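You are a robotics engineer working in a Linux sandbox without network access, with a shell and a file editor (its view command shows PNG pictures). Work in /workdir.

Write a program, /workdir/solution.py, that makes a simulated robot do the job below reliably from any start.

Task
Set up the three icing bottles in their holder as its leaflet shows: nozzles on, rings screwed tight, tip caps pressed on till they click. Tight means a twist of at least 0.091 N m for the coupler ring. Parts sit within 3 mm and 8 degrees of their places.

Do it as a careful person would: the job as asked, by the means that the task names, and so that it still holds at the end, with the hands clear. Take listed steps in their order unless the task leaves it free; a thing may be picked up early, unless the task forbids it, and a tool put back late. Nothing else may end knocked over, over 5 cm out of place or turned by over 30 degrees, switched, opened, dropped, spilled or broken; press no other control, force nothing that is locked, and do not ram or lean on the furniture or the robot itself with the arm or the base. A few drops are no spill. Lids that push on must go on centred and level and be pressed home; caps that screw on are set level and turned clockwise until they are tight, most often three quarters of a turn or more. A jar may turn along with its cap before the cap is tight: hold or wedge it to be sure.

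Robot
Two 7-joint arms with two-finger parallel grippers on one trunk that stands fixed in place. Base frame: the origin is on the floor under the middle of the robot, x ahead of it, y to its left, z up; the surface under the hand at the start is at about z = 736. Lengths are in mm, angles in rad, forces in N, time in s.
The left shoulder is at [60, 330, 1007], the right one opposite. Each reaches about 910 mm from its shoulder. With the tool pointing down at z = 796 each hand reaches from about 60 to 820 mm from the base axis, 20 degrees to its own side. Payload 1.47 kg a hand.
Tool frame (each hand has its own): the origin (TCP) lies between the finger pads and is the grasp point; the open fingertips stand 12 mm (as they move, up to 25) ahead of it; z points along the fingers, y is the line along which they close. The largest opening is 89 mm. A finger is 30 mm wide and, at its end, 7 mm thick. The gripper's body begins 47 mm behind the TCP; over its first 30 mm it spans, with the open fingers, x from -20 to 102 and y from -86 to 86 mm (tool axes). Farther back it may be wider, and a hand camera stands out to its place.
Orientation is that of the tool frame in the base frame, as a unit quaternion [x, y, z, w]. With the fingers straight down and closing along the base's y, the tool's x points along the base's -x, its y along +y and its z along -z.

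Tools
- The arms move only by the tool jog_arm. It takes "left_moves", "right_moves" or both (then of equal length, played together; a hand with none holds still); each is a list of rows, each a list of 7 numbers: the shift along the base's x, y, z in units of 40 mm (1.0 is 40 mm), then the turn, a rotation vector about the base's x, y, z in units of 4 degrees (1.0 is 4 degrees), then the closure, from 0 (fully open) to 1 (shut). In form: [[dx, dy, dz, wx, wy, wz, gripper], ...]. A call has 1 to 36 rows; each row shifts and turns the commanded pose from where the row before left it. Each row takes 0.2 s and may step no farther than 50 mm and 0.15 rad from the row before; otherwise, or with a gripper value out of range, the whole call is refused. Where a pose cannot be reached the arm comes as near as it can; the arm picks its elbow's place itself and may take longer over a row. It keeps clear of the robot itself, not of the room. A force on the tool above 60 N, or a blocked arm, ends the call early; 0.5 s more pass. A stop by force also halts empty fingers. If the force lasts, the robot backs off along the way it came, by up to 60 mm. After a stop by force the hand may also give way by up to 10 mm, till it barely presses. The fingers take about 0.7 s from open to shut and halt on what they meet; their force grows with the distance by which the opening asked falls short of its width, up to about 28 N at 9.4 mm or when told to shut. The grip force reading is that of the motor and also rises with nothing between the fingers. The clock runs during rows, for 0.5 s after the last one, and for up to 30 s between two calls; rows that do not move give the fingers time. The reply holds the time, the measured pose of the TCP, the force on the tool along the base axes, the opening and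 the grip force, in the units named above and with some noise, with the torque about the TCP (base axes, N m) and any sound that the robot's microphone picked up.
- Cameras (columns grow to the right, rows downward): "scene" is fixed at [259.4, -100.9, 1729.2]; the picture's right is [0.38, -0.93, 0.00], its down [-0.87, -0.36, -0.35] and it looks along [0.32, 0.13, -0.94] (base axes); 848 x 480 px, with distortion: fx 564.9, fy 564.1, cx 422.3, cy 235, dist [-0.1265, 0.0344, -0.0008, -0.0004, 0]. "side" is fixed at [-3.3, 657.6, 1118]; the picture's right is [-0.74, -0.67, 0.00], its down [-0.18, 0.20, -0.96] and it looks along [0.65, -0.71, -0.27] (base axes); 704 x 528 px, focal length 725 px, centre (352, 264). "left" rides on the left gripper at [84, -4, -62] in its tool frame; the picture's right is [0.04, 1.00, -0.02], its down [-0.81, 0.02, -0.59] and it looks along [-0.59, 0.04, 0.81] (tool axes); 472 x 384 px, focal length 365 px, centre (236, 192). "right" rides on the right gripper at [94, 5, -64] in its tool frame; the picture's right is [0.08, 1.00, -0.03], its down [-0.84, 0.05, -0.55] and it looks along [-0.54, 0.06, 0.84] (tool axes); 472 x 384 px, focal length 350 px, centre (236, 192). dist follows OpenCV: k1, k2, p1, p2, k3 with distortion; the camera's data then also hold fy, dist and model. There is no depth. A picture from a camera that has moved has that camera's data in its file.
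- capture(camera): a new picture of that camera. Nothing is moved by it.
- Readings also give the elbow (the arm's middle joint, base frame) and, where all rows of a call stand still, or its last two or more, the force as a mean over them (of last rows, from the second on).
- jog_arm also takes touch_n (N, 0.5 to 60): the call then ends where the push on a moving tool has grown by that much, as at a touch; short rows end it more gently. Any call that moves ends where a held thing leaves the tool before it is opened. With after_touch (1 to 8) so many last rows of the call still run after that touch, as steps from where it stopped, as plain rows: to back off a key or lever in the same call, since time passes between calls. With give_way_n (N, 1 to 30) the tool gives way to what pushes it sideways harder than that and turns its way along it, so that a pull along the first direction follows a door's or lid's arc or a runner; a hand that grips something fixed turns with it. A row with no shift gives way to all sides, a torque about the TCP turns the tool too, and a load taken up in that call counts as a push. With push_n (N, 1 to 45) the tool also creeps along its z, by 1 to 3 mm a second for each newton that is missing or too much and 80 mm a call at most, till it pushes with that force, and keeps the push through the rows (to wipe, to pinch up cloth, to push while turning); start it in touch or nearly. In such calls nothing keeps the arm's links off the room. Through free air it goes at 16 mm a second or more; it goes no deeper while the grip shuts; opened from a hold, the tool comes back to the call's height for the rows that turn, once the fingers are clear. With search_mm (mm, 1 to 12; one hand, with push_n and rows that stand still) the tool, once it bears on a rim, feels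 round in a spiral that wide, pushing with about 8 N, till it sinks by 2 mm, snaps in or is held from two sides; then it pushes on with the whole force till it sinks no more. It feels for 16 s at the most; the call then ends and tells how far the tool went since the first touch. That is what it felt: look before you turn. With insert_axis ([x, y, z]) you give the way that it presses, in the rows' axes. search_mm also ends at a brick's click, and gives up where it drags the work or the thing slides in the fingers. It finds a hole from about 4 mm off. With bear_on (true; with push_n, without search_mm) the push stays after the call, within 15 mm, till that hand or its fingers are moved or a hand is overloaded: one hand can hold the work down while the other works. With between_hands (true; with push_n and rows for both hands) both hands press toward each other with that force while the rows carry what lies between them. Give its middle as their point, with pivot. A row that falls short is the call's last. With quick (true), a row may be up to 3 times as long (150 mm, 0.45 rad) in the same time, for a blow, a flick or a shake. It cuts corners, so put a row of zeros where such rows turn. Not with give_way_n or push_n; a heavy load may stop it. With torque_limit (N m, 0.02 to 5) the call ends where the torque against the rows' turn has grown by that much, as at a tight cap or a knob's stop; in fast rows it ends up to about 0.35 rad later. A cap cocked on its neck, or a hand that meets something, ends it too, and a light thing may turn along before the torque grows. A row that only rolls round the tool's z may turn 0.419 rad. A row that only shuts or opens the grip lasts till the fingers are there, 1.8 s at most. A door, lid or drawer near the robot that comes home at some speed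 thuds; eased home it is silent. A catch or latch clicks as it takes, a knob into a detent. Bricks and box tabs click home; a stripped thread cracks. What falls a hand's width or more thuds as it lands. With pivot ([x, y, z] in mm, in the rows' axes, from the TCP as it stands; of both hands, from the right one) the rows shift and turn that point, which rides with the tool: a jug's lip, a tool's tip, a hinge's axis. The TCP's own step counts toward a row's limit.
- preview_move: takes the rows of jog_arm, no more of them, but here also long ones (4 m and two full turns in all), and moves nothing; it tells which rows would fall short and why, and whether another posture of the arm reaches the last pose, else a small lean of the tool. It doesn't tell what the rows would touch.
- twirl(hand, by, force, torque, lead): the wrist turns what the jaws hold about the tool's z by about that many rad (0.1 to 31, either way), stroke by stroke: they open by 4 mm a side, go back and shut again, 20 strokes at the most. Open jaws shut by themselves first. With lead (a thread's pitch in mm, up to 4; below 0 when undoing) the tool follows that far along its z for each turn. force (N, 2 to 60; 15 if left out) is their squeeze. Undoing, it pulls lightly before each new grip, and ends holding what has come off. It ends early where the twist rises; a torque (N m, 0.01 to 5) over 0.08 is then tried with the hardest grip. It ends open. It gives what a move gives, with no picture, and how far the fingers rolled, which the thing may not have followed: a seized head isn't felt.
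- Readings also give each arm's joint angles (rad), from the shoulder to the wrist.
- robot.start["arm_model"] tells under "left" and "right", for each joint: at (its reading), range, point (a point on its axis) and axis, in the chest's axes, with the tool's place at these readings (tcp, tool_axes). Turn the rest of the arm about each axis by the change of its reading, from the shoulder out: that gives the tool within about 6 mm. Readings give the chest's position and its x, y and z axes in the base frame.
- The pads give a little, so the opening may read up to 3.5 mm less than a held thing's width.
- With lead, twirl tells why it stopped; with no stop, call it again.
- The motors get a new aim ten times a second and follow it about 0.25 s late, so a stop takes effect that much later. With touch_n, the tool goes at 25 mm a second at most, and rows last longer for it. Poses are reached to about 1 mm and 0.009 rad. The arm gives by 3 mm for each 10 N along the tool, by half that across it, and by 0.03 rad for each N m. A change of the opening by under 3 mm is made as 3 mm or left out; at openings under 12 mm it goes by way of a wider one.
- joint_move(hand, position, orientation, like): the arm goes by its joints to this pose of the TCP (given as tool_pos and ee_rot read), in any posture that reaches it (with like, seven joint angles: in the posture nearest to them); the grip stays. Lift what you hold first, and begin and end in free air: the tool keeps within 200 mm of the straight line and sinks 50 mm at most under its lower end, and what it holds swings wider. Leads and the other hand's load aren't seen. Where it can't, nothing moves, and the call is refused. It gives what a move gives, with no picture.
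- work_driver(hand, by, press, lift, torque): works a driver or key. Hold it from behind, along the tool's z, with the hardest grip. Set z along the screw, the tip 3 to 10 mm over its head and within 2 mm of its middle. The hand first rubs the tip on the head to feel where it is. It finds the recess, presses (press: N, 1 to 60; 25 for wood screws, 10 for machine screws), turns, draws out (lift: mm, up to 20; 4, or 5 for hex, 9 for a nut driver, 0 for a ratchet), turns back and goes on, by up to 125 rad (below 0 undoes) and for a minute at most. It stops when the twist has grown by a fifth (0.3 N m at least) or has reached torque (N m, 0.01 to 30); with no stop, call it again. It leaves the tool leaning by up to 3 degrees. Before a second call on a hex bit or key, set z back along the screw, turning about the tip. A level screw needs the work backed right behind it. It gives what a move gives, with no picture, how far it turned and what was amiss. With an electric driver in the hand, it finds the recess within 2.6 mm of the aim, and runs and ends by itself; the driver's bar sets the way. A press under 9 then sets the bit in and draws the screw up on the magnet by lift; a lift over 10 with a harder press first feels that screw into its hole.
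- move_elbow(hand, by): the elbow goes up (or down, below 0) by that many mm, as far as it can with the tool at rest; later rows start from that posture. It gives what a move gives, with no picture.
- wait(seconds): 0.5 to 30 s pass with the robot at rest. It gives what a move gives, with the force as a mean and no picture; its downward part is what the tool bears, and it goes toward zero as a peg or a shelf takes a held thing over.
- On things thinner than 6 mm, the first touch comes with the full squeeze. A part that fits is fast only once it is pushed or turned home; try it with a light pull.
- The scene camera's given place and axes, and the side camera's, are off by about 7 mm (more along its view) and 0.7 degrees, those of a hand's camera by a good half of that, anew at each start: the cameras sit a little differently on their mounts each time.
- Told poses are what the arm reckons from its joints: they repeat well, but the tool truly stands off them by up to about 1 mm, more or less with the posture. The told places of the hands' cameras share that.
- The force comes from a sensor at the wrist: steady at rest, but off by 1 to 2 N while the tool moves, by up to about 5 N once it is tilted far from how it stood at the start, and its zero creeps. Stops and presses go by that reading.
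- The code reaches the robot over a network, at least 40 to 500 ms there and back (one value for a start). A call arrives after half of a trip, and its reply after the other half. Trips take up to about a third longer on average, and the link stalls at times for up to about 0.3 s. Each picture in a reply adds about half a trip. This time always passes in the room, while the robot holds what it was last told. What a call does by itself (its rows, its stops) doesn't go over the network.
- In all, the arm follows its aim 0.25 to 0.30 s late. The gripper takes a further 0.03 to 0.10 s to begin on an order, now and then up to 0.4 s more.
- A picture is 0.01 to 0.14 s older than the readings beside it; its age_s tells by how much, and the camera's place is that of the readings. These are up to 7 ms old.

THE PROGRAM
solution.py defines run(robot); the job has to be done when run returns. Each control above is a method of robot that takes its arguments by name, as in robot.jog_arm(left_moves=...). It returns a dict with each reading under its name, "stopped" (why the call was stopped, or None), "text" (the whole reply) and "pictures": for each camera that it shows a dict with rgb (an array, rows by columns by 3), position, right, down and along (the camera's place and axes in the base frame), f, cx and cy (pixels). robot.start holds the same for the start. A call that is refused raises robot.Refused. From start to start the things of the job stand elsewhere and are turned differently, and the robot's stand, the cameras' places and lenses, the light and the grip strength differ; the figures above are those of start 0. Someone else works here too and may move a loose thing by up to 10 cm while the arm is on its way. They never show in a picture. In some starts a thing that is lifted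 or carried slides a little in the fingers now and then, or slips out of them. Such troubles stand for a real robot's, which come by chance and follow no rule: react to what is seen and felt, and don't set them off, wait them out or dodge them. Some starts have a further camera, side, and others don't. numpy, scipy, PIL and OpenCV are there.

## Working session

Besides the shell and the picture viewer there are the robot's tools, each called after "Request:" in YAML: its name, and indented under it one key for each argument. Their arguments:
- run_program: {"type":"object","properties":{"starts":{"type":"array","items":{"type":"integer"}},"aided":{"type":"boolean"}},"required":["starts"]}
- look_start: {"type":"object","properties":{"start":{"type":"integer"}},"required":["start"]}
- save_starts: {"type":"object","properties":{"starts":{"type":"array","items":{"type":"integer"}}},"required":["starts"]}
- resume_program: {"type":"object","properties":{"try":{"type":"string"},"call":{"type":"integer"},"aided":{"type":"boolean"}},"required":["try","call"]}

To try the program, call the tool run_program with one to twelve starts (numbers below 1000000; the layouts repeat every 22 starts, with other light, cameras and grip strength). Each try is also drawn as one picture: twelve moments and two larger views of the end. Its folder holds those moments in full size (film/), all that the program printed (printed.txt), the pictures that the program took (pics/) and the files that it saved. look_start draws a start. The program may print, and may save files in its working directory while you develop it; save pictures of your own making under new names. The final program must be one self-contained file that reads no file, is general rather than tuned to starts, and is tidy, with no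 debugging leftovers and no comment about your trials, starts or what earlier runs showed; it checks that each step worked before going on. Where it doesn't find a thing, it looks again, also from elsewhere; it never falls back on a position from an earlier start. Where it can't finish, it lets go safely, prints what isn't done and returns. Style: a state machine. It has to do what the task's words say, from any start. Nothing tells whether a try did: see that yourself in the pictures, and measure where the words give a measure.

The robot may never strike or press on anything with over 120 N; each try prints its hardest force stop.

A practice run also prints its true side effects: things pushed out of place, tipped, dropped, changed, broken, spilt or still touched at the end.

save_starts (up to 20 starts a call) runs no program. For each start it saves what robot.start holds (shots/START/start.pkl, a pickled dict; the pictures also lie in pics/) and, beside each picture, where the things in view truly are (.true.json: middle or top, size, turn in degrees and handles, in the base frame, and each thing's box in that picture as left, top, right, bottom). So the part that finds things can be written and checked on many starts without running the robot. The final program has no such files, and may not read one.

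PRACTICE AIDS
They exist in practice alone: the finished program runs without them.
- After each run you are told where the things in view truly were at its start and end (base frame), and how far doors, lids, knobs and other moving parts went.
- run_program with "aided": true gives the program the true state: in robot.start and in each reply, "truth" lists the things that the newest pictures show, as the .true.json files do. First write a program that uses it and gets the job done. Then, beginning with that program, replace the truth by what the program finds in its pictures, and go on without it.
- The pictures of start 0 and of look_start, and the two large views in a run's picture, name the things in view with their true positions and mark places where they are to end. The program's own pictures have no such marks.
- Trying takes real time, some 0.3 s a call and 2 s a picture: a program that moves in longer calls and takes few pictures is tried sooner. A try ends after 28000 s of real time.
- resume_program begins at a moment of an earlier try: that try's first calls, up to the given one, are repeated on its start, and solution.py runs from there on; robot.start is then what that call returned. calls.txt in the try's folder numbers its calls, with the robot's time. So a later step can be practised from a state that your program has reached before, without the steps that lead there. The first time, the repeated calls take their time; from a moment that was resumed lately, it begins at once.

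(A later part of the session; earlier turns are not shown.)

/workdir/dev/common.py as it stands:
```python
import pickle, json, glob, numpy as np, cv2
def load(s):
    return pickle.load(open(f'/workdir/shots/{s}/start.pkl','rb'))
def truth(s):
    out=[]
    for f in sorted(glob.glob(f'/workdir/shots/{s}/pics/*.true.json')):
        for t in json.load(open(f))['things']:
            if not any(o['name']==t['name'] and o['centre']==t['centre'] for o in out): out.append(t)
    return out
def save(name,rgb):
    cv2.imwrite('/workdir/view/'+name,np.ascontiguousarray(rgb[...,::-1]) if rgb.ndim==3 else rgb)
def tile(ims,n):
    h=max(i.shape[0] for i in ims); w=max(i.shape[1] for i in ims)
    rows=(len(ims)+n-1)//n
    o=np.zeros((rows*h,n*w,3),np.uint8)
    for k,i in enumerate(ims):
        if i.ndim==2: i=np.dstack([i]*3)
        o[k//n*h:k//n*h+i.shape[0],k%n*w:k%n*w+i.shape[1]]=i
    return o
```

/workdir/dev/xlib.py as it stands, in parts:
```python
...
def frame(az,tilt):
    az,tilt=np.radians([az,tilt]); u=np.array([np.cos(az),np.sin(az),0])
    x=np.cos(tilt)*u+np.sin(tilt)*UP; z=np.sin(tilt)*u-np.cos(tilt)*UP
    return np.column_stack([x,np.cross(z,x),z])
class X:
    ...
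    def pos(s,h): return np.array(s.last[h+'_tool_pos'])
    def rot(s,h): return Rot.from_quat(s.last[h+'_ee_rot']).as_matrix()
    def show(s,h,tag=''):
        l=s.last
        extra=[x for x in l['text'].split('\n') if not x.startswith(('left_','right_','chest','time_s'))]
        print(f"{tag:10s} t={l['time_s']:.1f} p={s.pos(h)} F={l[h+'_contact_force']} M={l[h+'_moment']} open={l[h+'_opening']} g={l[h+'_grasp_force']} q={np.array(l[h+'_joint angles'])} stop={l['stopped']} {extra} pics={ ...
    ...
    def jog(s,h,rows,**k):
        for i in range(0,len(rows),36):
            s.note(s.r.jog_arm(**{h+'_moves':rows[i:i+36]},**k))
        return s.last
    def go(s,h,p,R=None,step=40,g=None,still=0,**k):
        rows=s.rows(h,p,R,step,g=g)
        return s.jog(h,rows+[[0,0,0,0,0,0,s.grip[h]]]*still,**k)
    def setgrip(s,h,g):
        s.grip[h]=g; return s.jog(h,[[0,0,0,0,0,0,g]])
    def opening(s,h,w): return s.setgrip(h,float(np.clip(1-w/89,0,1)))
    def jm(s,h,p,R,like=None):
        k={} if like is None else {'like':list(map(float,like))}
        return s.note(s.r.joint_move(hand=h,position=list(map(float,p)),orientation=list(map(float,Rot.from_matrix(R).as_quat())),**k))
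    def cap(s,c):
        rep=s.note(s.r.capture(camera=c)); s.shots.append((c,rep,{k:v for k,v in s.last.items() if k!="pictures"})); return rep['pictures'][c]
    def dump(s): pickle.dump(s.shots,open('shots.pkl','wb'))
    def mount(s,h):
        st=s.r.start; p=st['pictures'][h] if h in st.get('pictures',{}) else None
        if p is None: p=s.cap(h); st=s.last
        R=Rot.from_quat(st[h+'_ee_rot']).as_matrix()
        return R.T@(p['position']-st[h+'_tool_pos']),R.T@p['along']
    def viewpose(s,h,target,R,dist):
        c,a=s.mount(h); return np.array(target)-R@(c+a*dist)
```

```bash
cd /workdir; sed -E 's/"[a-z]+ joints allow[^"]*",? ?//; s/ q=\[[^]]*\]//; s/ pics=\[\]//; s/stop=None//' runs/005_start0/printed.txt | sed -E "s/\('coupler ring', \[[0-9., -]*(901|885).0\][^)]*\),? ?//g" | cut -c1-330 | head -58
```

```text
grip       t=10.5 p=[531.9 193.5 814.8] F=[-0.3, 0.4, 2.4] M=[-0.04, -0.02, 0.0] open=42.0 g=27.5  []
lift       t=12.7 p=[530.7 193.7 939.5] F=[0.0, -0.1, -1.8] M=[0.01, -0.01, 0.0] open=42.0 g=27.3  []
touch      t=19.9 p=[617.9  23.6 815. ] F=[0.3, -0.5, 0.4] M=[0.02, -0.01, 0.01] open=42.0 g=28.0 stop=stopped in row 8 (left hand): the force on the tool changed by as much as was asked; the commanded pose now lies on the row's line, as far along as the tool got ["stopped in row 8 (left hand): the force on the tool changed by a
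   TRUE [('pink icing bottle', [618.0, 24.0, 796.0], 128.0, 0, [744.0, 849.0])]
   TRUE [('bottle holder', [547.0, -21.0, 753.0], -142.0, 0, [736.0, 771.0])]
grip       t=31.3 p=[712.3 187.9 813.5] F=[-0.5, -0.1, 0.3] M=[0.02, -0.04, 0.0] open=42.0 g=27.3  []
lift       t=33.4 p=[711.5 188.6 939.9] F=[-0.1, -0.3, -2.1] M=[0.05, -0.01, 0.01] open=42.0 g=27.6  []
touch      t=41.5 p=[551.5 -27.1 813.9] F=[-0.1, -0.4, -1.8] M=[0.06, -0.02, 0.01] open=42.0 g=27.6 stop=stopped in row 8 (left hand): the force on the tool changed by as much as was asked; the commanded pose now lies on the row's line, as far along as the tool got ["stopped in row 8 (left hand): the force on the tool changed by
   TRUE [('blue icing bottle', [552.0, -27.0, 796.0], 128.0, 0, [744.0, 849.0])]
   TRUE [('bottle holder', [547.0, -21.0, 753.0], -142.0, 0, [736.0, 771.0])]
grip       t=51.9 p=[565.4 377.2 806.4] F=[0.1, -0.2, 0.1] M=[0.05, 0.01, 0.0] open=42.0 g=27.2  []
lift       t=54.0 p=[564.9 377.4 939.8] F=[-0.1, -0.3, -1.5] M=[0.05, -0.02, 0.0] open=42.0 g=27.4  []
touch      t=62.7 p=[485.3 -78.6 814.8] F=[-0.3, -0.1, 0.7] M=[0.13, -0.02, 0.01] open=42.0 g=27.3 stop=stopped in row 8 (left hand): the force on the tool changed by as much as was asked; the commanded pose now lies on the row's line, as far along as the tool got ["stopped in row 8 (left hand): the force on the tool changed by 
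   TRUE [('green icing bottle', [485.0, -78.0, 796.0], -142.0, 0, [744.0, 849.0])]
   TRUE [('bottle holder', [547.0, -21.0, 753.0], -142.0, 0, [736.0, 771.0])]
grip       t=79.0 p=[ 689.6 -184.4  771.9] F=[0.0, 0.3, 0.3] M=[-0.04, 0.0, 0.0] open=17.1 g=27.7  []
touch      t=88.0 p=[617.7  24.3 866.7] F=[-0.2, 0.3, 0.7] M=[-0.05, -0.02, 0.01] open=17.1 g=28.5 stop=stopped in row 9 (right hand): the force on the tool changed by as much as was asked; the commanded pose now lies on the row's line, as far along as the tool got ["stopped in row 9 (right hand): the force on the tool changed b
   TRUE [('star nozzle', [617.0, 25.0, 856.0], -117.0, 0, [839.0, 872.0])]
grip       t=98.0 p=[ 706.9 -289.8  771.8] F=[0.4, 0.3, 0.9] M=[-0.08, 0.02, 0.01] open=17.6 g=27.7  []
touch      t=108.9 p=[552.6 -26.8 866.4] F=[0.0, -0.2, 0.8] M=[0.0, 0.01, 0.0] open=17.6 g=27.7 stop=stopped in row 9 (right hand): the force on the tool changed by as much as was asked; the commanded pose now lies on the row's line, as far along as the tool got ["stopped in row 9 (right hand): the force on the tool changed by a
   TRUE [('writing nozzle', [552.0, -26.0, 856.0], 79.0, 0, [839.0, 872.0])]
grip       t=118.9 p=[ 654.  -227.6  771.6] F=[0.6, 0.7, 2.6] M=[-0.05, 0.01, 0.0] open=17.1 g=27.7  []
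touch      t=129.5 p=[485.7 -78.3 866.1] F=[-0.1, 0.2, 0.7] M=[-0.04, -0.01, 0.0] open=17.1 g=27.7 stop=stopped in row 9 (right hand): the force on the tool changed by as much as was asked; the commanded pose now lies on the row's line, as far along as the tool got ["stopped in row 9 (right hand): the force on the tool changed b
   TRUE [('leaf nozzle', [485.0, -78.0, 856.0], 161.0, 0, [839.0, 872.0])]
grip       t=138.3 p=[ 619.1 -187.7  771.3] F=[0.0, 0.2, 0.2] M=[-0.03, 0.0, 0.0] open=31.6 g=28.0  []
touch      t=150.2 p=[618.4  23.9 860.3] F=[-0.1, 0.1, 0.2] M=[-0.02, -0.03, 0.0] open=31.6 g=27.7 stop=stopped in row 25 (right hand): the force on the tool changed by as much as was asked; the commanded pose now lies on the row's line, as far along as the tool got ["stopped in row 25 (right hand): the force on the tool changed
   TRUE [('coupler ring', [618.0, 24.0, 841.0], -77.0, 0, [834.0, 849.0])]
turn       t=152.3 p=[618.6  24.4 859.9] F=[-1.5, -0.5, 4.1] M=[-0.11, 0.06, 0.01] open=31.6 g=28.0  []
turn       t=153.8 p=[618.6  24.2 859.7] F=[-0.7, -0.2, 4.3] M=[-0.18, 0.04, 0.02] open=31.6 g=27.8  []
turn       t=155.3 p=[618.6  24.1 859.6] F=[-1.5, -0.6, 4.7] M=[-0.1, 0.08, 0.02] open=31.6 g=28.3  []
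turn       t=156.8 p=[618.6  24.  859.5] F=[-1.7, -0.7, 4.6] M=[-0.09, 0.07, 0.02] open=31.6 g=28.0  []
turn       t=158.3 p=[618.5  24.  859.6] F=[-1.2, -0.6, 3.3] M=[-0.08, 0.02, 0.02] open=31.6 g=28.0  []
turn       t=159.9 p=[618.5  23.9 859.5] F=[-1.9, -0.7, 4.7] M=[-0.09, 0.05, 0.02] open=31.6 g=27.8  []
turn       t=161.4 p=[618.4  23.8 859.4] F=[-1.9, -0.7, 4.7] M=[-0.11, 0.05, 0.02] open=31.6 g=27.5  []
turn       t=162.9 p=[618.3  23.8 859.3] F=[-1.5, -0.7, 3.2] M=[-0.05, 0.03, 0.02] open=31.6 g=27.8  []
turn       t=164.4 p=[618.3  23.9 859.1] F=[-1.9, -0.9, 4.4] M=[-0.11, 0.08, 0.02] open=31.6 g=27.9  []
turn       t=165.9 p=[618.3  24.  858.8] F=[-1.8, -1.0, 4.6] M=[-0.08, 0.07, 0.02] open=31.6 g=27.7  []
turn       t=167.4 p=[618.2  23.9 858.7] F=[-1.0, -0.3, 3.0] M=[-0.08, 0.04, 0.01] open=31.6 g=27.8  []
turn       t=168.9 p=[617.9  23.2 858.8] F=[0.0, -0.3, -0.1] M=[-0.1, 0.03, -0.01] open=31.1 g=27.8  []
   TRUE [('coupler ring', [618.0, 24.0, 840.0], 91.0, 1, [832.0, 848.0])]
twirl      t=215.9 p=[618.1  23.8 854.3] F=[0.0, 0.4, 0.0] M=[-0.05, -0.01, 0.01] open=46.8 g=0.1 stop=the twist at the wrist rose to the torque asked for ['fingers rolled: 7.418', 'strokes: 5', 'stopped: the twist at the wrist rose to the torque asked for']
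   TRUE [('coupler ring', [618.0, 24.0, 836.0], 24.0, 0, [828.0, 844.0])]
   TRUE [('pink icing bottle', [618.0, 24.0, 796.0], 128.0, 0, [744.0, 849.0])]
   TRUE [('bottle holder', [547.0, -21.0, 753.0], -142.0, 0, [736.0, 771.0])]
           t=219.4 p=[618.7  24.2 920.6] F=[0.2, 0.6, -0.1] M=[-0.08, 0.02, -0.01] open=53.5 g=0.0  []
grip       t=226.4 p=[ 541.2 -307.6  770.7] F=[-0.2, 0.4, -0.2] M=[-0.06, -0.04, 0.0] open=20.4 g=27.5  []
touch      t=236.1 p=[618.6  23.9 885.5] F=[-0.1, 0.2, 0.7] M=[-0.02, -0.01, 0.0] open=20.4 g=28.2 stop=stopped in row 12 (right hand): the force on the tool changed by as much as was asked; the commanded pose now lies on the row's line, as far along as the tool got ["stopped in row 12 (right hand): the force on the tool changed
   TRUE [('pink tip cap', [618.0, 23.0, 868.0], 11.0, 0, [859.0, 878.0])]
 step      t=237.7 p=[618.7  24.  885.4] F=[0.1, 0.4, 2.4] M=[-0.05, -0.02, 0.0] open=20.4 g=28.0  []
 step      t=239.0 p=[618.8  24.  885.3] F=[-0.2, 0.2, 3.9] M=[-0.04, 0.01, 0.0] open=20.4 g=27.2  []
 step      t=240.4 p=[618.7  24.  885.2] F=[-0.5, 0.1, 5.2] M=[-0.04, 0.01, 0.0] open=20.4 g=28.0  []
 step      t=241.7 p=[618.6  23.9 885.2] F=[0.3, 0.4, 6.3] M=[-0.03, 0.0, 0.0] open=20.4 g=28.5  []
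 step      t=243.0 p=[619.1  24.3 885.1] F=[-0.9, 0.0, 7.6] M=[-0.06, 0.04, 0.0] open=20.4 g=28.2  []
 step      t=244.3 p=[619.   24.3 885.1] F=[-0.7, 0.0, 8.7] M=[-0.04, 0.01, 0.0] open=20.4 g=27.9  []
 step      t=245.6 p=[619.1  24.4 885. ] F=[-0.7, 0.1, 9.9] M=[-0.07, 0.02, 0.0] open=20.4 g=28.1  []
 step      t=246.9 p=[619.4  24.6 884.9] F=[-0.5, 0.4, 10.5] M=[-0.07, 0.06, 0.0] open=20.4 g=28.2  []
 step      t=248.2 p=[619.5  24.7 884.9] F=[-0.6, 0.2, 10.8] M=[-0.04, 0.02, -0.01] open=20.4 g=28.4  []
 step      t=249.6 p=[619.3  24.6 884.1] F=[-2.2, -0.6, 12.6] M=[-0.08, 0.07, -0.01] open=20.4 g=28.3  ['heard: snap']
```

View /workdir/runs/005_start0/film.png

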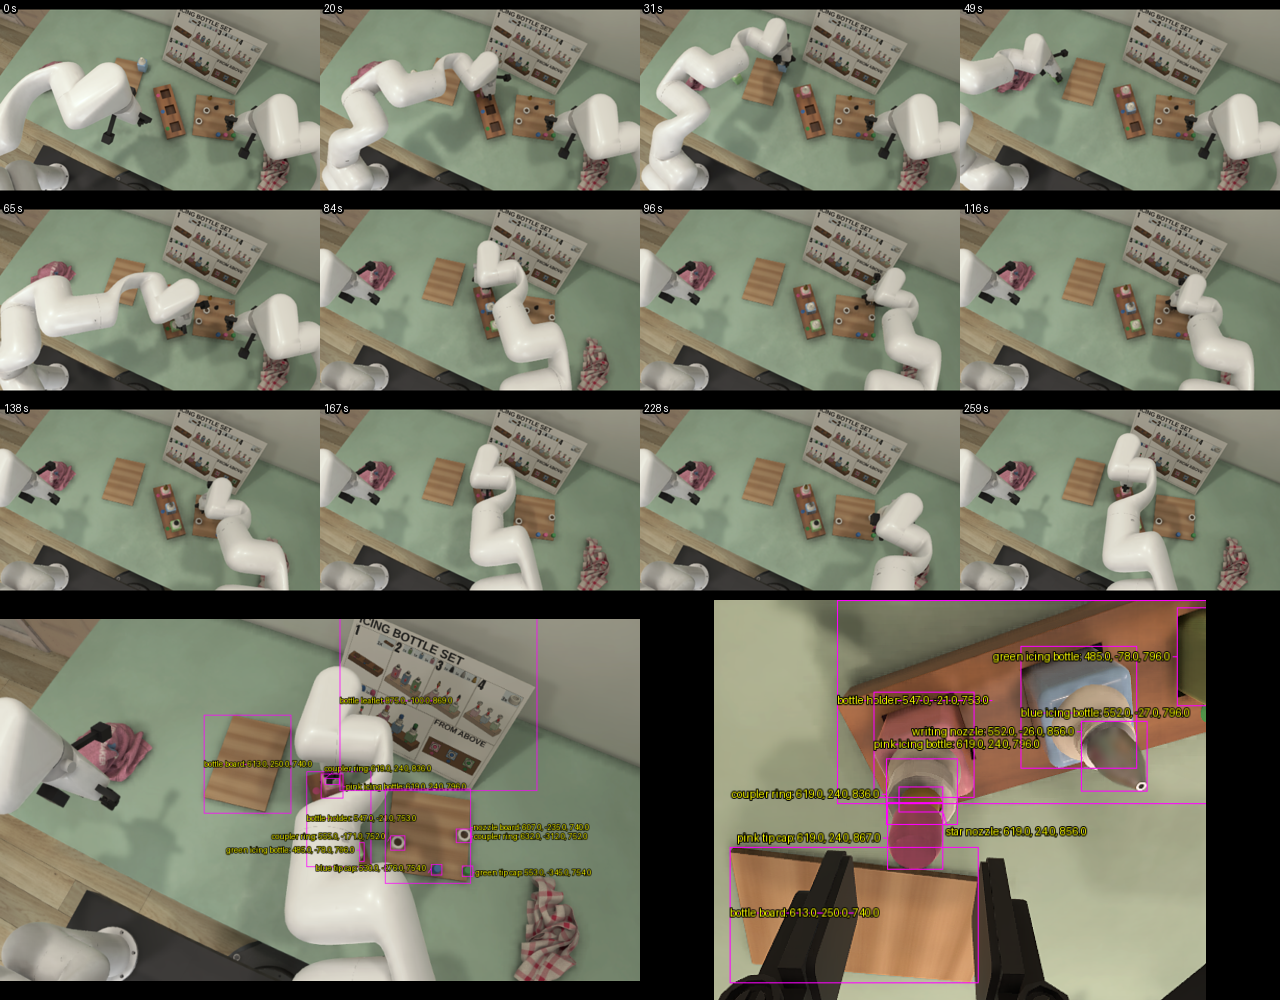

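```bash
cd /workdir; sed -n 84,92p runs/005_start0/calls.txt; cd dev; cat > e3.py <<'E'
def run(robot):
    x=X(robot); h='right'; t0=time.time()
    def tr():
        r=robot.capture(camera='right')
        print('   TRUE',[(o['name'][:6],o['centre'],o['yaw'],o['tilt']) for o in r['truth'] if o['name']=='bottle holder' or np.hypot(o['centre'][0]-618,o['centre'][1]-24)<20],round(time.time()-t0))
    def sh(tag):
        l=x.last; e=[t for t in l['text'].split('\n') if t.startswith('heard')]
        R=x.rot(h); print(f"{tag} t={l['time_s']} az={np.degrees(np.arctan2(R[0,1],-R[1,1])):.1f} p={x.pos(h)} F={l[h+'_contact_force']} M={l[h+'_moment']} o={l[h+'_opening']} {(l['stopped'] or '')[:110]} {e} {l.get('heard')}")
    c=np.array([618.3,23.8,834+9.])
    x.opening(h,48)
    def tcp(az,tilt): R=frame(az,tilt); return c-R[:,2]*19+R[:,0]*4,R
    x.go(h,*tcp(70,28),still=2); sh('pose'); tr()
    for k in range(10):
        x.setgrip(h,1); sh('grip')
        n=16 if k<6 else 30
        x.jog(h,[[0,0,-3.06*80/360/n/40,0,0,-80/n/4,1]]*n+[[0]*6+[1]]*2,pivot=list(map(float,c-x.pos(h))),torque_limit=0.07); sh('turn'); tr()
        if x.last['stopped']: break
        c[2]-=3.06*80/360
        x.opening(h,44); x.jog(h,[[0,0,0,0,0,2,x.grip[h]]]*10,pivot=list(map(float,c-x.pos(h))))
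    for k in range(36):
        x.jog(h,[[0,0,0,0,0,-3/4,1]]+[[0]*6+[1]]*2,pivot=list(map(float,c-x.pos(h)))); sh('fine')
        if k%6==5: tr()
E
cat xlib.py e3.py > ../solution.py
```

```text
84 132.2 s capture
85 134.2 s jog_arm
86 136.1 s jog_arm
87 137.2 s jog_arm
88 138.3 s jog_arm
89 139.8 s jog_arm
90 141.9 s jog_arm
91 143.2 s jog_arm
92 144.3 s jog_arm
```

Request:
resume_program:
  try: "005_start0"
  call: 94
  aided: true

```text
start 0: the program ran to its end; ended at 258 s after 73 calls; force stops 0; side effects: icing pink ring is still touched; picture: runs/006_start0/film.png
truly, at the start (base frame, mm): bottle holder middle [547.0, -21.0, 753.0], turned -142.0 degrees; pink icing bottle middle [531.0, 194.0, 796.0], turned 135.0 degrees; star nozzle middle [689.0, -184.0, 761.0], turned -117.0 degrees; blue icing bottle middle [712.0, 188.0, 796.0], turned -172.0 degrees; writing nozzle middle [707.0, -290.0, 761.0], turned 79.0 degrees; green icing bottle middle [565.0, 377.0, 788.0], turned -110.0 degrees; leaf nozzle middle [654.0, -229.0, 761.0], turned 161.0 degrees; coupler ring middle [618.0, -188.0, 752.0], turned -77.0 degrees; pink tip cap middle [541.0, -308.0, 754.0], turned 12.0 degrees; coupler ring middle [554.0, -171.0, 752.0], turned -177.0 degrees; blue tip cap middle [530.0, -276.0, 754.0], turned -91.0 degrees; coupler ring middle [632.0, -312.0, 752.0], turned -106.0 degrees; green tip cap middle [553.0, -345.0, 754.0], turned -124.0 degrees; nozzle board middle [607.0, -235.0, 740.0], turned -76.0 degrees; tea towel middle [479.0, -566.0, 756.0], its own corners [[614.0, -557.0, 737.0], [544.0, -506.0, 737.0], [348.0, -615.0, 737.0], [447.0, -580.0, 764.0]], 21% lying open; bottle board middle [613.0, 250.0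, 740.0], turned -81.0 degrees
truly, at the end (base frame, mm): bottle holder middle [547.0, -21.0, 753.0], turned -142.0 degrees; pink icing bottle middle [618.0, 24.0, 797.0], turned 125.0 degrees; star nozzle middle [618.0, 24.0, 857.0], turned -119.0 degrees; blue icing bottle middle [552.0, -27.0, 796.0], turned 128.0 degrees; writing nozzle middle [552.0, -26.0, 856.0], turned 79.0 degrees; green icing bottle middle [485.0, -78.0, 796.0], turned -142.0 degrees; leaf nozzle middle [485.0, -78.0, 856.0], turned 161.0 degrees; coupler ring middle [618.0, 24.0, 838.0], turned 119.0 degrees; pink tip cap middle [541.0, -308.0, 754.0], turned 12.0 degrees; coupler ring middle [555.0, -171.0, 752.0], turned -177.0 degrees; blue tip cap middle [530.0, -276.0, 754.0], turned -91.0 degrees; coupler ring middle [632.0, -312.0, 752.0], turned -106.0 degrees; green tip cap middle [553.0, -345.0, 754.0], turned -124.0 degrees; bottle board middle [613.0, 250.0, 740.0], turned -81.0 degrees; bottle leaflet middle [875.0, -100.0, 869.0], turned -96.0 degrees; nozzle board middle [607.0, -235.0, 740.0], turned -76.0 degrees
, 798.0], 125.0, 0), ('star n', [618.0, 24.0, 857.0], -119.0, 0), ('couple', [618.0, 24.0, 839.0], 173.0, 0)] 141
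fine t=234.7 az=-3.7 p=[612.2  24.3 861.5] F=[0.4, 0.7, 1.3] M=[-0.05, 0.19, -0.03] o=31.6  [] None
fine t=236.1 az=-7.0 p=[611.9  25.4 861.5] F=[0.4, 0.3, 1.4] M=[-0.04, 0.19, -0.02] o=31.6  [] None
fine t=237.4 az=-9.8 p=[612.   25.4 861.7] F=[0.1, 0.7, 1.4] M=[-0.02, 0.12, -0.02] o=31.6  [] None
fine t=238.7 az=-12.5 p=[612.3  25.5 861.3] F=[0.1, 0.6, 1.4] M=[-0.05, 0.16, -0.03] o=31.6  [] None
fine t=240.0 az=-15.5 p=[612.4  25.6 861.2] F=[0.3, 0.5, 1.5] M=[-0.01, 0.16, -0.03] o=31.6  [] None
fine t=241.3 az=-18.9 p=[612.4  26.6 861.9] F=[0.1, 0.5, 1.6] M=[-0.04, 0.14, -0.04] o=31.6  [] None
   TRUE [('bottle', [547.0, -21.0, 753.0], -142.0, 0), ('pink i', [618.0, 25.0, 798.0], 125.0, 1), ('star n', [618.0, 25.0, 857.0], -119.0, 1), ('couple', [618.0, 25.0, 838.0], 155.0, 1)] 159
fine t=242.9 az=-21.6 p=[612.6  26.5 861.1] F=[0.1, 0.8, 1.5] M=[-0.03, 0.14, -0.03] o=31.6  [] None
fine t=244.2 az=-24.5 p=[613.   26.8 861.8] F=[-0.4, 0.6, 1.5] M=[-0.01, 0.1, -0.02] o=31.6  [] None
fine t=245.5 az=-27.5 p=[613.1  26.6 861. ] F=[-0.2, 0.6, 1.7] M=[0.03, 0.11, -0.02] o=31.6  [] None
fine t=246.8 az=-30.5 p=[612.9  27.6 861.3] F=[-0.1, 0.3, 1.8] M=[0.03, 0.12, -0.03] o=31.6  [] None
fine t=248.2 az=-33.5 p=[613.2  27.7 861.5] F=[-0.1, 0.3, 1.7] M=[0.07, 0.09, 0.0] o=31.6  [] None
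fine t=249.5 az=-36.7 p=[613.4  27.9 861.2] F=[0.0, 0.5, 1.9] M=[0.05, 0.12, -0.03] o=31.6  [] None
   TRUE [('bottle', [547.0, -21.0, 753.0], -142.0, 0), ('pink i', [618.0, 24.0, 797.0], 125.0, 1), ('star n', [618.0, 25.0, 857.0], -119.0, 1), ('couple', [618.0, 25.0, 838.0], 137.0, 1)] 175
fine t=251.1 az=-39.6 p=[613.9  28.1 861.9] F=[0.1, 0.6, 1.6] M=[0.03, 0.12, -0.03] o=31.6  [] None
fine t=252.4 az=-42.8 p=[614.   28.1 861.1] F=[-0.2, 0.6, 1.5] M=[0.04, 0.06, -0.02] o=31.6  [] None
fine t=253.7 az=-45.7 p=[614.2  28.3 861.1] F=[0.0, 0.4, 1.7] M=[0.06, 0.07, -0.01] o=31.6  [] None
fine t=255.0 az=-48.9 p=[614.5  28.4 861. ] F=[-0.1, 0.5, 1.6] M=[0.05, 0.04, -0.02] o=31.6  [] None
fine t=256.3 az=-51.6 p=[614.6  28.3 861.7] F=[-0.2, 0.6, 1.8] M=[0.06, 0.05, -0.01] o=31.6  [] None
fine t=257.6 az=-54.8 p=[614.8  28.6 861.3] F=[-0.4, 0.6, 1.6] M=[0.05, 0.02, -0.01] o=31.6  [] None
   TRUE [('bottle', [547.0, -21.0, 753.0], -142.0, 0), ('pink i', [618.0, 24.0, 797.0], 125.0, 0), ('star n', [618.0, 24.0, 857.0], -119.0, 0), ('couple', [618.0, 24.0, 838.0], 119.0, 0)] 190
```

```bash
cd /workdir; head -24 runs/006_start0/printed.txt | sed "s/('bottle'[^)]*), //; s/('star[^)]*), //" | cut -c1-260
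```

```text
pose t=154.1 az=70.4 p=[616.4  18.8 861.7] F=[0.9, 0.0, -0.7] M=[0.04, 0.11, 0.06] o=47.6  [] None
   TRUE [('pink i', [617.0, 24.0, 796.0], 128.0, 0), ('couple', [617.0, 24.0, 841.0], -77.0, 0)] 3
grip t=155.7 az=70.4 p=[616.5  18.7 861.7] F=[0.8, 0.0, -0.7] M=[0.02, 0.09, 0.06] o=31.6  [] None
turn t=160.1 az=-9.6 p=[612.7  24.9 861.3] F=[-0.2, -0.9, 1.3] M=[-0.11, 0.19, 0.0] o=31.6  [] None
   TRUE [('pink i', [617.0, 25.0, 797.0], 126.0, 0), ('couple', [617.0, 25.0, 841.0], -157.0, 0)] 15
grip t=165.5 az=70.1 p=[616.   18.3 861.7] F=[0.5, 0.2, -0.6] M=[0.0, 0.09, 0.06] o=30.8  [] None
turn t=170.2 az=-9.8 p=[612.9  25.  861.4] F=[-0.7, 0.0, 1.5] M=[-0.04, 0.22, -0.01] o=30.8  [] None
   TRUE [('pink i', [618.0, 24.0, 797.0], 125.0, 1), ('couple', [619.0, 24.0, 840.0], 124.0, 1)] 31
grip t=175.6 az=70.3 p=[615.5  18.  861.5] F=[1.0, 0.0, -0.8] M=[0.05, 0.12, 0.05] o=31.6  [] None
turn t=180.3 az=-9.7 p=[611.7  26.  861.1] F=[0.3, -0.3, 1.5] M=[-0.07, 0.14, -0.01] o=31.6  [] None
   TRUE [('pink i', [618.0, 25.0, 797.0], 127.0, 1), ('couple', [617.0, 26.0, 839.0], 44.0, 0)] 47
grip t=185.9 az=70.4 p=[614.7  17.6 862.1] F=[1.1, -0.1, -0.4] M=[0.05, 0.11, 0.06] o=31.6  [] None
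turn t=190.2 az=-9.6 p=[611.8  26.  861.5] F=[-0.3, -0.2, 1.1] M=[-0.08, 0.14, -0.03] o=31.6  [] None
   TRUE [('pink i', [618.0, 25.0, 797.0], 126.0, 1), ('couple', [618.0, 25.0, 839.0], -36.0, 1)] 63
grip t=195.8 az=70.0 p=[614.8  17.8 861.8] F=[1.0, 0.2, -0.6] M=[0.04, 0.08, 0.05] o=30.8  [] None
turn t=200.1 az=-9.6 p=[611.5  25.9 861.5] F=[0.3, -0.1, 1.4] M=[-0.06, 0.11, -0.03] o=30.8  [] None
   TRUE [('pink i', [617.0, 25.0, 797.0], 126.0, 1), ('couple', [618.0, 25.0, 838.0], -116.0, 1)] 81
grip t=206.3 az=70.0 p=[614.8  18.  861.2] F=[0.7, 0.2, -0.7] M=[0.02, 0.09, 0.04] o=31.6  [] None
turn t=207.9 az=52.9 p=[613.3  19.4 861.2] F=[0.7, -1.7, 1.8] M=[-0.25, -0.07, -0.05] o=31.6 stopped in row 5 (right hand): the torque grew by the amount asked; the commanded pose is now the measured one [] None
   TRUE [('pink i', [617.0, 25.0, 797.0], 129.0, 1), ('couple', [617.0, 25.0, 838.0], -133.0, 1)] 91
fine t=209.5 az=50.2 p=[613.4  19.1 861.4] F=[0.4, 0.4, -0.2] M=[-0.06, 0.05, 0.02] o=31.6  [] None
fine t=210.8 az=47.2 p=[613.6  19.2 861.4] F=[0.8, 0.0, -0.2] M=[-0.01, 0.1, 0.05] o=31.6  [] None
fine t=212.1 az=44.0 p=[613.1  20.4 861.3] F=[0.8, 0.1, 0.0] M=[-0.07, 0.13, 0.03] o=31.6  [] None
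fine t=213.4 az=41.3 p=[612.7  20.2 861.3] F=[0.9, -0.1, 0.1] M=[-0.05, 0.16, 0.05] o=31.6  [] None
```

```bash
cd /workdir/dev; cat > e4.py <<'E'
def run(robot):
    x=X(robot); h='right'; t0=time.time(); out=open('log.txt','w')
    def tr():
        r=robot.capture(camera='right')
        print('   TRUE',[(o['name'][:6],o['centre'],o['yaw'],o['tilt']) for o in r['truth'] if o['name']=='bottle holder' or np.hypot(o['centre'][0]-618,o['centre'][1]-24)<20],round(time.time()-t0),file=out,flush=True)
    def sh(tag):
        l=x.last; e=[t for t in l['text'].split('\n') if t.startswith('heard')]
        R=x.rot(h); print(f"{tag} t={l['time_s']} az={np.degrees(np.arctan2(R[0,1],-R[1,1])):.1f} p={x.pos(h)} F={l[h+'_contact_force']} Mz={l[h+'_moment'][2]} {(l['stopped'] or '')[:140]} {l.get('heard','')}",file=out,flush=True)
    def turn(deg,per,dz=0,**k):
        n=int(np.ceil(abs(deg)/per)); x.jog(h,[[0,0,dz/n/40,0,0,deg/n/4,x.grip[h]]]*n,**k)
    x.opening(h,44); turn(100,23); sh('back'); x.setgrip(h,1); sh('grip'); turn(-280,16,-2.4,torque_limit=.1); sh('turn'); tr()
    x.opening(h,44); sh('open'); turn(280,23); sh('back'); x.setgrip(h,1); sh('grip'); turn(-230,16,0,push_n=3,torque_limit=.1); sh('turn'); tr()
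    x.opening(h,44); sh('open'); turn(230,23); sh('back'); x.setgrip(h,1); sh('grip'); turn(-180,5,-1.5,torque_limit=.06); sh('turn'); tr()
    for k in range(24):
        x.jog(h,[[0,0,0,0,0,-4/4,1]]+[[0]*6+[1]]*1); sh('fine')
        if k%6==5: tr()
    x.opening(h,60); sh('open'); x.go(h,x.pos(h)+[0,0,70],still=3); sh('up')
    for d in [.3]*4+[-.3]*4+[2,-2]:
        x.jog(h,[[d/40,d/40,d/40,0,0,0,x.grip[h]]]); sh('small %g'%d)
    x.jog(h,[[0]*6+[x.grip[h]]]*5); sh('still')
    x.go(h,[552,-27,930],frame(-52.4,0)); x.go(h,[552,-27,828]); x.setgrip(h,1); sh('bottle')
    for k in range(5):
        x.jog(h,[[-2/40,0,0,0,0,0,1]]+[[0]*6+[1]]*2); sh('pull')
    tr()
E
cat xlib.py e4.py > ../solution.py
```

```text
(no output)
```

Request:
resume_program:
  try: "005_start0"
  call: 94
  aided: true

```text
start 0: the program ran to its end; ended at 234 s after 65 calls; force stops 0; side effects: icing blue is still touched; picture: runs/007_start0/film.png
truly, at the start (base frame, mm): bottle holder middle [547.0, -21.0, 753.0], turned -142.0 degrees; pink icing bottle middle [531.0, 194.0, 796.0], turned 135.0 degrees; star nozzle middle [689.0, -184.0, 761.0], turned -117.0 degrees; blue icing bottle middle [712.0, 188.0, 796.0], turned -172.0 degrees; writing nozzle middle [707.0, -290.0, 761.0], turned 79.0 degrees; green icing bottle middle [565.0, 377.0, 788.0], turned -110.0 degrees; leaf nozzle middle [654.0, -229.0, 761.0], turned 161.0 degrees; coupler ring middle [618.0, -188.0, 752.0], turned -77.0 degrees; pink tip cap middle [541.0, -308.0, 754.0], turned 12.0 degrees; coupler ring middle [554.0, -171.0, 752.0], turned -177.0 degrees; blue tip cap middle [530.0, -276.0, 754.0], turned -91.0 degrees; coupler ring middle [632.0, -312.0, 752.0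], turned -106.0 degrees; green tip cap middle [553.0, -345.0, 754.0], turned -124.0 degrees; nozzle board middle [607.0, -235.0, 740.0], turned -76.0 degrees; tea towel middle [479.0, -566.0, 756.0], its own corners [[614.0, -557.0, 737.0], [544.0, -506.0, 737.0], [348.0, -615.0, 737.0], [447.0, -580.0, 764.0]], 21% lying open; bottle board middle [613.0, 250.0, 740.0], turned -81.0 degrees
truly, at the end (base frame, mm): bottle holder middle [544.0, -21.0, 753.0], turned -143.0 degrees; pink icing bottle middle [615.0, 24.0, 796.0], turned 125.0 degrees; star nozzle middle [616.0, 24.0, 856.0], turned -120.0 degrees; blue icing bottle middle [546.0, -27.0, 797.0], turned 127.0 degrees; writing nozzle middle [546.0, -27.0, 856.0], turned 79.0 degrees; green icing bottle middle [482.0, -78.0, 796.0], turned -143.0 degrees; leaf nozzle middle [482.0, -77.0, 856.0], turned 160.0 degrees; coupler ring middle [615.0, 24.0, 836.0], turned 21.0 degrees; pink tip cap middle [541.0, -308.0, 754.0], turned 12.0 degrees; blue tip cap middle [530.0, -276.0, 754.0], turned -91.0 degrees; coupler ring middle [632.0, -312.0, 752.0], turned -106.0 degrees; green tip cap middle [553.0, -345.0, 754.0], turned -124.0 degrees; nozzle board middle [607.0, -235.0, 740.0], turned -76.0 degrees; bottle board middle [613.0, 250.0, 740.0], turned -81.0 degrees; bottle leaflet middle [875.0, -100.0, 869.0], turned -96.0 degrees; pink t-shirt middle [483.0, 606.0, 768.0], its own corners (two of the hem, then the upper outer ends) [[562.0, 609.0, 738.0], [490.0, 602.0, 737.0], [435.0, 705.0, 737.0], [536.0, 528.0, 737.0]], the middle of its top edge [399.0, 630.0, 741.0], 20% lying open
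```

```bash
cd /workdir; cat runs/007_start0/log.txt | sed "s/('star[^)]*), //"
```

```text
back t=153.3 az=120.2 p=[617.6  23.5 859.6] F=[-0.5, 0.4, -0.5] Mz=0.01  
grip t=154.9 az=120.1 p=[618.3  23.9 860. ] F=[-0.1, 0.3, -0.2] Mz=0.0  
turn t=159.3 az=-160.3 p=[618.5  23.5 858. ] F=[-0.4, 0.1, 0.0] Mz=0.01  
   TRUE [('bottle', [547.0, -21.0, 753.0], -142.0, 0), ('pink i', [618.0, 24.0, 797.0], 126.0, 0), ('couple', [617.0, 24.0, 839.0], 3.0, 0)] 15
open t=160.7 az=-160.1 p=[618.5  24.  858.4] F=[-0.1, 0.4, 0.0] Mz=0.0  
back t=164.0 az=120.3 p=[618.   24.3 858.9] F=[0.1, 0.6, 0.0] Mz=0.0  
grip t=165.7 az=120.0 p=[618.4  23.8 859. ] F=[0.1, 0.2, 0.1] Mz=0.0  
turn t=169.4 az=-110.1 p=[617.7  24.2 856.7] F=[-0.4, 0.3, 2.2] Mz=0.01  
   TRUE [('bottle', [547.0, -21.0, 753.0], -142.0, 0), ('pink i', [618.0, 24.0, 797.0], 125.0, 0), ('couple', [617.0, 25.0, 837.0], 133.0, 0)] 28
open t=170.8 az=-110.0 p=[617.9  24.1 855.7] F=[0.2, 0.3, -0.1] Mz=0.0  
back t=173.5 az=120.3 p=[618.   24.4 855.7] F=[-0.1, 0.1, -0.5] Mz=0.0  
grip t=175.0 az=120.0 p=[618.   24.4 855.4] F=[-0.2, 0.2, -0.2] Mz=0.0  
turn t=180.4 az=28.8 p=[618.5  23.6 854.5] F=[-0.5, 0.3, -0.2] Mz=0.0 stopped in row 20 (right hand): the torque grew by the amount asked; the commanded pose is now the measured one 
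   TRUE [('bottle', [547.0, -21.0, 753.0], -142.0, 0), ('pink i', [618.0, 24.0, 797.0], 129.0, 0), ('couple', [618.0, 24.0, 836.0], 42.0, 0)] 44
fine t=181.8 az=25.0 p=[618.6  23.5 854.5] F=[-0.1, 0.7, -0.2] Mz=0.03  
fine t=182.9 az=20.8 p=[618.6  23.5 854.5] F=[0.0, 0.1, 0.0] Mz=0.08  
fine t=184.0 az=16.8 p=[618.6  23.6 854.4] F=[0.3, 0.5, -0.1] Mz=0.1  
fine t=185.2 az=13.1 p=[618.6  23.6 854.4] F=[0.5, 0.2, -0.2] Mz=0.14  
fine t=186.3 az=8.9 p=[618.6  23.6 854.3] F=[-0.4, 0.6, 0.0] Mz=0.12  
fine t=187.4 az=5.5 p=[618.6  23.6 854.3] F=[-0.1, 0.0, -0.1] Mz=0.4  
   TRUE [('bottle', [547.0, -21.0, 753.0], -142.0, 0), ('pink i', [618.0, 24.0, 796.0], 125.0, 0), ('couple', [618.0, 24.0, 836.0], 21.0, 0)] 58
fine t=188.8 az=1.7 p=[618.6  23.6 854.3] F=[0.2, -0.4, -0.2] Mz=0.5  
fine t=189.9 az=-2.4 p=[618.6  23.5 854.3] F=[0.2, 0.2, -0.1] Mz=0.4  
fine t=191.0 az=-6.5 p=[618.7  23.4 854.3] F=[-0.1, 0.2, 0.0] Mz=0.34  
fine t=192.1 az=-10.9 p=[618.7  23.4 854.3] F=[0.1, 0.1, -0.1] Mz=0.28  
fine t=193.2 az=-14.9 p=[618.7  23.3 854.3] F=[0.1, 0.2, -0.4] Mz=0.22  
fine t=194.3 az=-19.1 p=[618.7  23.2 854.3] F=[0.1, -0.1, -0.1] Mz=0.11  
   TRUE [('bottle', [547.0, -21.0, 753.0], -142.0, 0), ('pink i', [618.0, 24.0, 796.0], 125.0, 0), ('couple', [618.0, 24.0, 836.0], 21.0, 0)] 72
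fine t=195.7 az=-22.8 p=[618.6  23.3 854.3] F=[-0.1, 0.2, 0.1] Mz=0.3  
fine t=196.9 az=-26.2 p=[618.7  23.2 854.3] F=[0.0, 0.1, 0.1] Mz=0.52  
fine t=198.0 az=-30.4 p=[618.7  23.1 854.3] F=[0.2, -0.1, -0.2] Mz=0.43  
fine t=199.1 az=-34.8 p=[618.6  23.2 854.3] F=[-0.1, -0.1, -0.1] Mz=0.37  
fine t=200.2 az=-38.7 p=[618.7  23.2 854.4] F=[-0.2, 0.1, -0.2] Mz=0.31  
fine t=201.4 az=-42.7 p=[618.6  23.2 854.4] F=[-0.1, -0.3, 0.0] Mz=0.26  
   TRUE [('bottle', [547.0, -21.0, 753.0], -142.0, 0), ('pink i', [618.0, 24.0, 796.0], 125.0, 0), ('couple', [618.0, 24.0, 836.0], 21.0, 0)] 85
fine t=202.9 az=-47.0 p=[618.6  23.2 854.4] F=[0.2, -1.4, -0.1] Mz=0.17  
fine t=204.0 az=-50.9 p=[617.8  23.9 854.4] F=[-0.8, 0.3, 0.1] Mz=0.08  
fine t=205.2 az=-54.6 p=[617.9  23.8 854.4] F=[-0.3, -0.2, 0.1] Mz=0.42  
fine t=206.3 az=-58.6 p=[617.9  23.8 854.4] F=[-0.2, 1.5, 0.1] Mz=0.5  
fine t=207.4 az=-62.8 p=[618.4  23.5 854.3] F=[-0.1, -1.1, 0.2] Mz=0.4  
fine t=208.5 az=-66.7 p=[617.9  24.2 854.3] F=[-0.1, 0.6, -0.1] Mz=0.34  
   TRUE [('bottle', [547.0, -21.0, 753.0], -142.0, 0), ('pink i', [618.0, 24.0, 796.0], 125.0, 0), ('couple', [618.0, 24.0, 836.0], 21.0, 0)] 99
open t=210.1 az=-67.2 p=[618.1  23.7 854.4] F=[0.1, 0.1, 0.1] Mz=0.01  
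up t=211.8 az=-67.2 p=[617.7  22.9 924.6] F=[0.3, 0.4, 0.0] Mz=0.01  
small 0.3 t=212.7 az=-67.2 p=[618.7  23.8 925. ] F=[0.1, 0.3, -0.2] Mz=0.0  
small 0.3 t=213.6 az=-67.2 p=[618.7  23.8 924.7] F=[0.0, 0.4, -0.1] Mz=0.0  
small 0.3 t=214.5 az=-67.2 p=[618.9  24.1 924.8] F=[0.0, 0.5, -0.2] Mz=0.0  
small 0.3 t=215.4 az=-67.2 p=[619.7  24.2 925.4] F=[-0.1, 0.3, -0.1] Mz=0.0  
small -0.3 t=216.3 az=-67.2 p=[619.2  24.2 925.7] F=[0.1, 0.4, -0.2] Mz=0.01  
small -0.3 t=217.3 az=-67.2 p=[619.1  24.1 925.3] F=[0.2, 0.4, -0.3] Mz=0.01  
small -0.3 t=218.2 az=-67.2 p=[619.1  24.1 925.4] F=[0.4, 0.4, -0.2] Mz=0.0  
small -0.3 t=219.1 az=-67.2 p=[618.1  23.8 924.5] F=[0.2, 0.2, -0.1] Mz=0.0  
small 2 t=220.0 az=-67.2 p=[620.2  25.2 926.4] F=[0.1, 0.0, -0.3] Mz=-0.01  
small -2 t=220.9 az=-67.2 p=[618.5  23.2 924.9] F=[0.0, 0.4, 0.0] Mz=0.01  
still t=222.6 az=-67.2 p=[618.4  23.3 924.9] F=[0.1, 0.4, -0.1] Mz=0.01  
bottle t=227.1 az=-52.7 p=[552.  -27.6 828.2] F=[0.0, 0.3, -0.1] Mz=0.0  
pull t=228.4 az=-52.7 p=[551.1 -27.4 828.3] F=[0.6, -0.6, -0.1] Mz=-0.01  
pull t=229.8 az=-52.6 p=[549.9 -27.9 828. ] F=[2.5, -0.6, -0.1] Mz=0.03  
pull t=231.1 az=-52.5 p=[549.  -28.  828.7] F=[5.7, 0.3, -0.1] Mz=0.12  
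pull t=232.4 az=-52.6 p=[548.  -28.  828.8] F=[6.6, 0.9, 0.0] Mz=0.1  
pull t=233.7 az=-52.7 p=[546.3 -27.9 828.8] F=[6.6, 0.1, 0.0] Mz=0.04  
   TRUE [('bottle', [544.0, -21.0, 753.0], -143.0, 0), ('pink i', [615.0, 24.0, 796.0], 125.0, 0), ('couple', [615.0, 24.0, 836.0], 21.0, 0)] 125
```

```bash
cd /workdir/dev
cat > e5.py <<'E'
def run(robot):
    x=X(robot); t0=time.time(); x.shots.append(('start',robot.start,None))
    sg={'left':1,'right':-1}
    def park(h): x.jm(h,[300,400*sg[h],1000],frame(0,0),like=[0,-.6,0,2.6,0,1.1,0])
    for h in sg: park(h)
    x.truth={}
    x.cap('scene'); T=dict(x.truth)
    table=T['bottle holder'][0]['foot_top_z'][0]
    def view(h,tgt,d,out,roll,spin):
        c,a=x.mount(h); own=np.degrees(np.arctan2(-a[0],a[2]))
        v=np.array(tgt[:2])-[60,330*sg[h]]; az=np.degrees(np.arctan2(v[1],v[0])); u=np.append(v/np.linalg.norm(v),0)
        for extra in range(0,40,5):
            R=Rot.from_rotvec(u*np.radians(roll)).as_matrix()@frame(az,own+out+extra)@Rot.from_rotvec(a*np.radians(spin)).as_matrix()
            p=x.viewpose(h,tgt,R,d); w=p-247*R[:,2]-[60,330*sg[h],1007]; al=w@R[:,2]
            if np.hypot(al,np.sqrt(w@w-al*al)-76)<620: break
        x.go(h,p,R,still=2); x.show(h,'view'); print('   err',x.pos(h)-p); x.cap(h)
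    for h,names in [('left',['bottle']),('right',['nozzle','ring','cap'])]:
        H=np.array(T['bottle holder'][0]['centre'])+[0,0,17]
        for out,roll,spin in [(5,-25,-45),(25,0,0),(5,25,45)]: view(h,H,270,out,roll,spin)
        P=np.array([o['centre'] for n,l in T.items() for o in l if n.split()[-1] in names]); c=(P.min(0)+P.max(0))/2; c[2]=table+(50 if h=='left' else 15)
        for out,roll,spin in [(8,24,0),(8,-24,0)]: view(h,c,330,out,roll,spin)
        if h=='right':
            odd=[o['centre'] for n,l in T.items() for o in l if n.split()[-1] in names and o['tilt']>5]
            c=np.array(odd[0]) if odd else P[np.argmax(np.linalg.norm(P-c,axis=1))]*.7+c*.3
            for out,roll,spin in [(12,-25,0),(12,25,0)]: view(h,c,270,out,roll,spin)
        else:
            x.go(h,[300,400,1000],frame(0,0))
    x.dump(); open('log.txt','w').write(str(time.time()-t0)); print('\n'*3000)
E
cat xlib.py e5.py > ../solution.py
```

```text
(no output)
```

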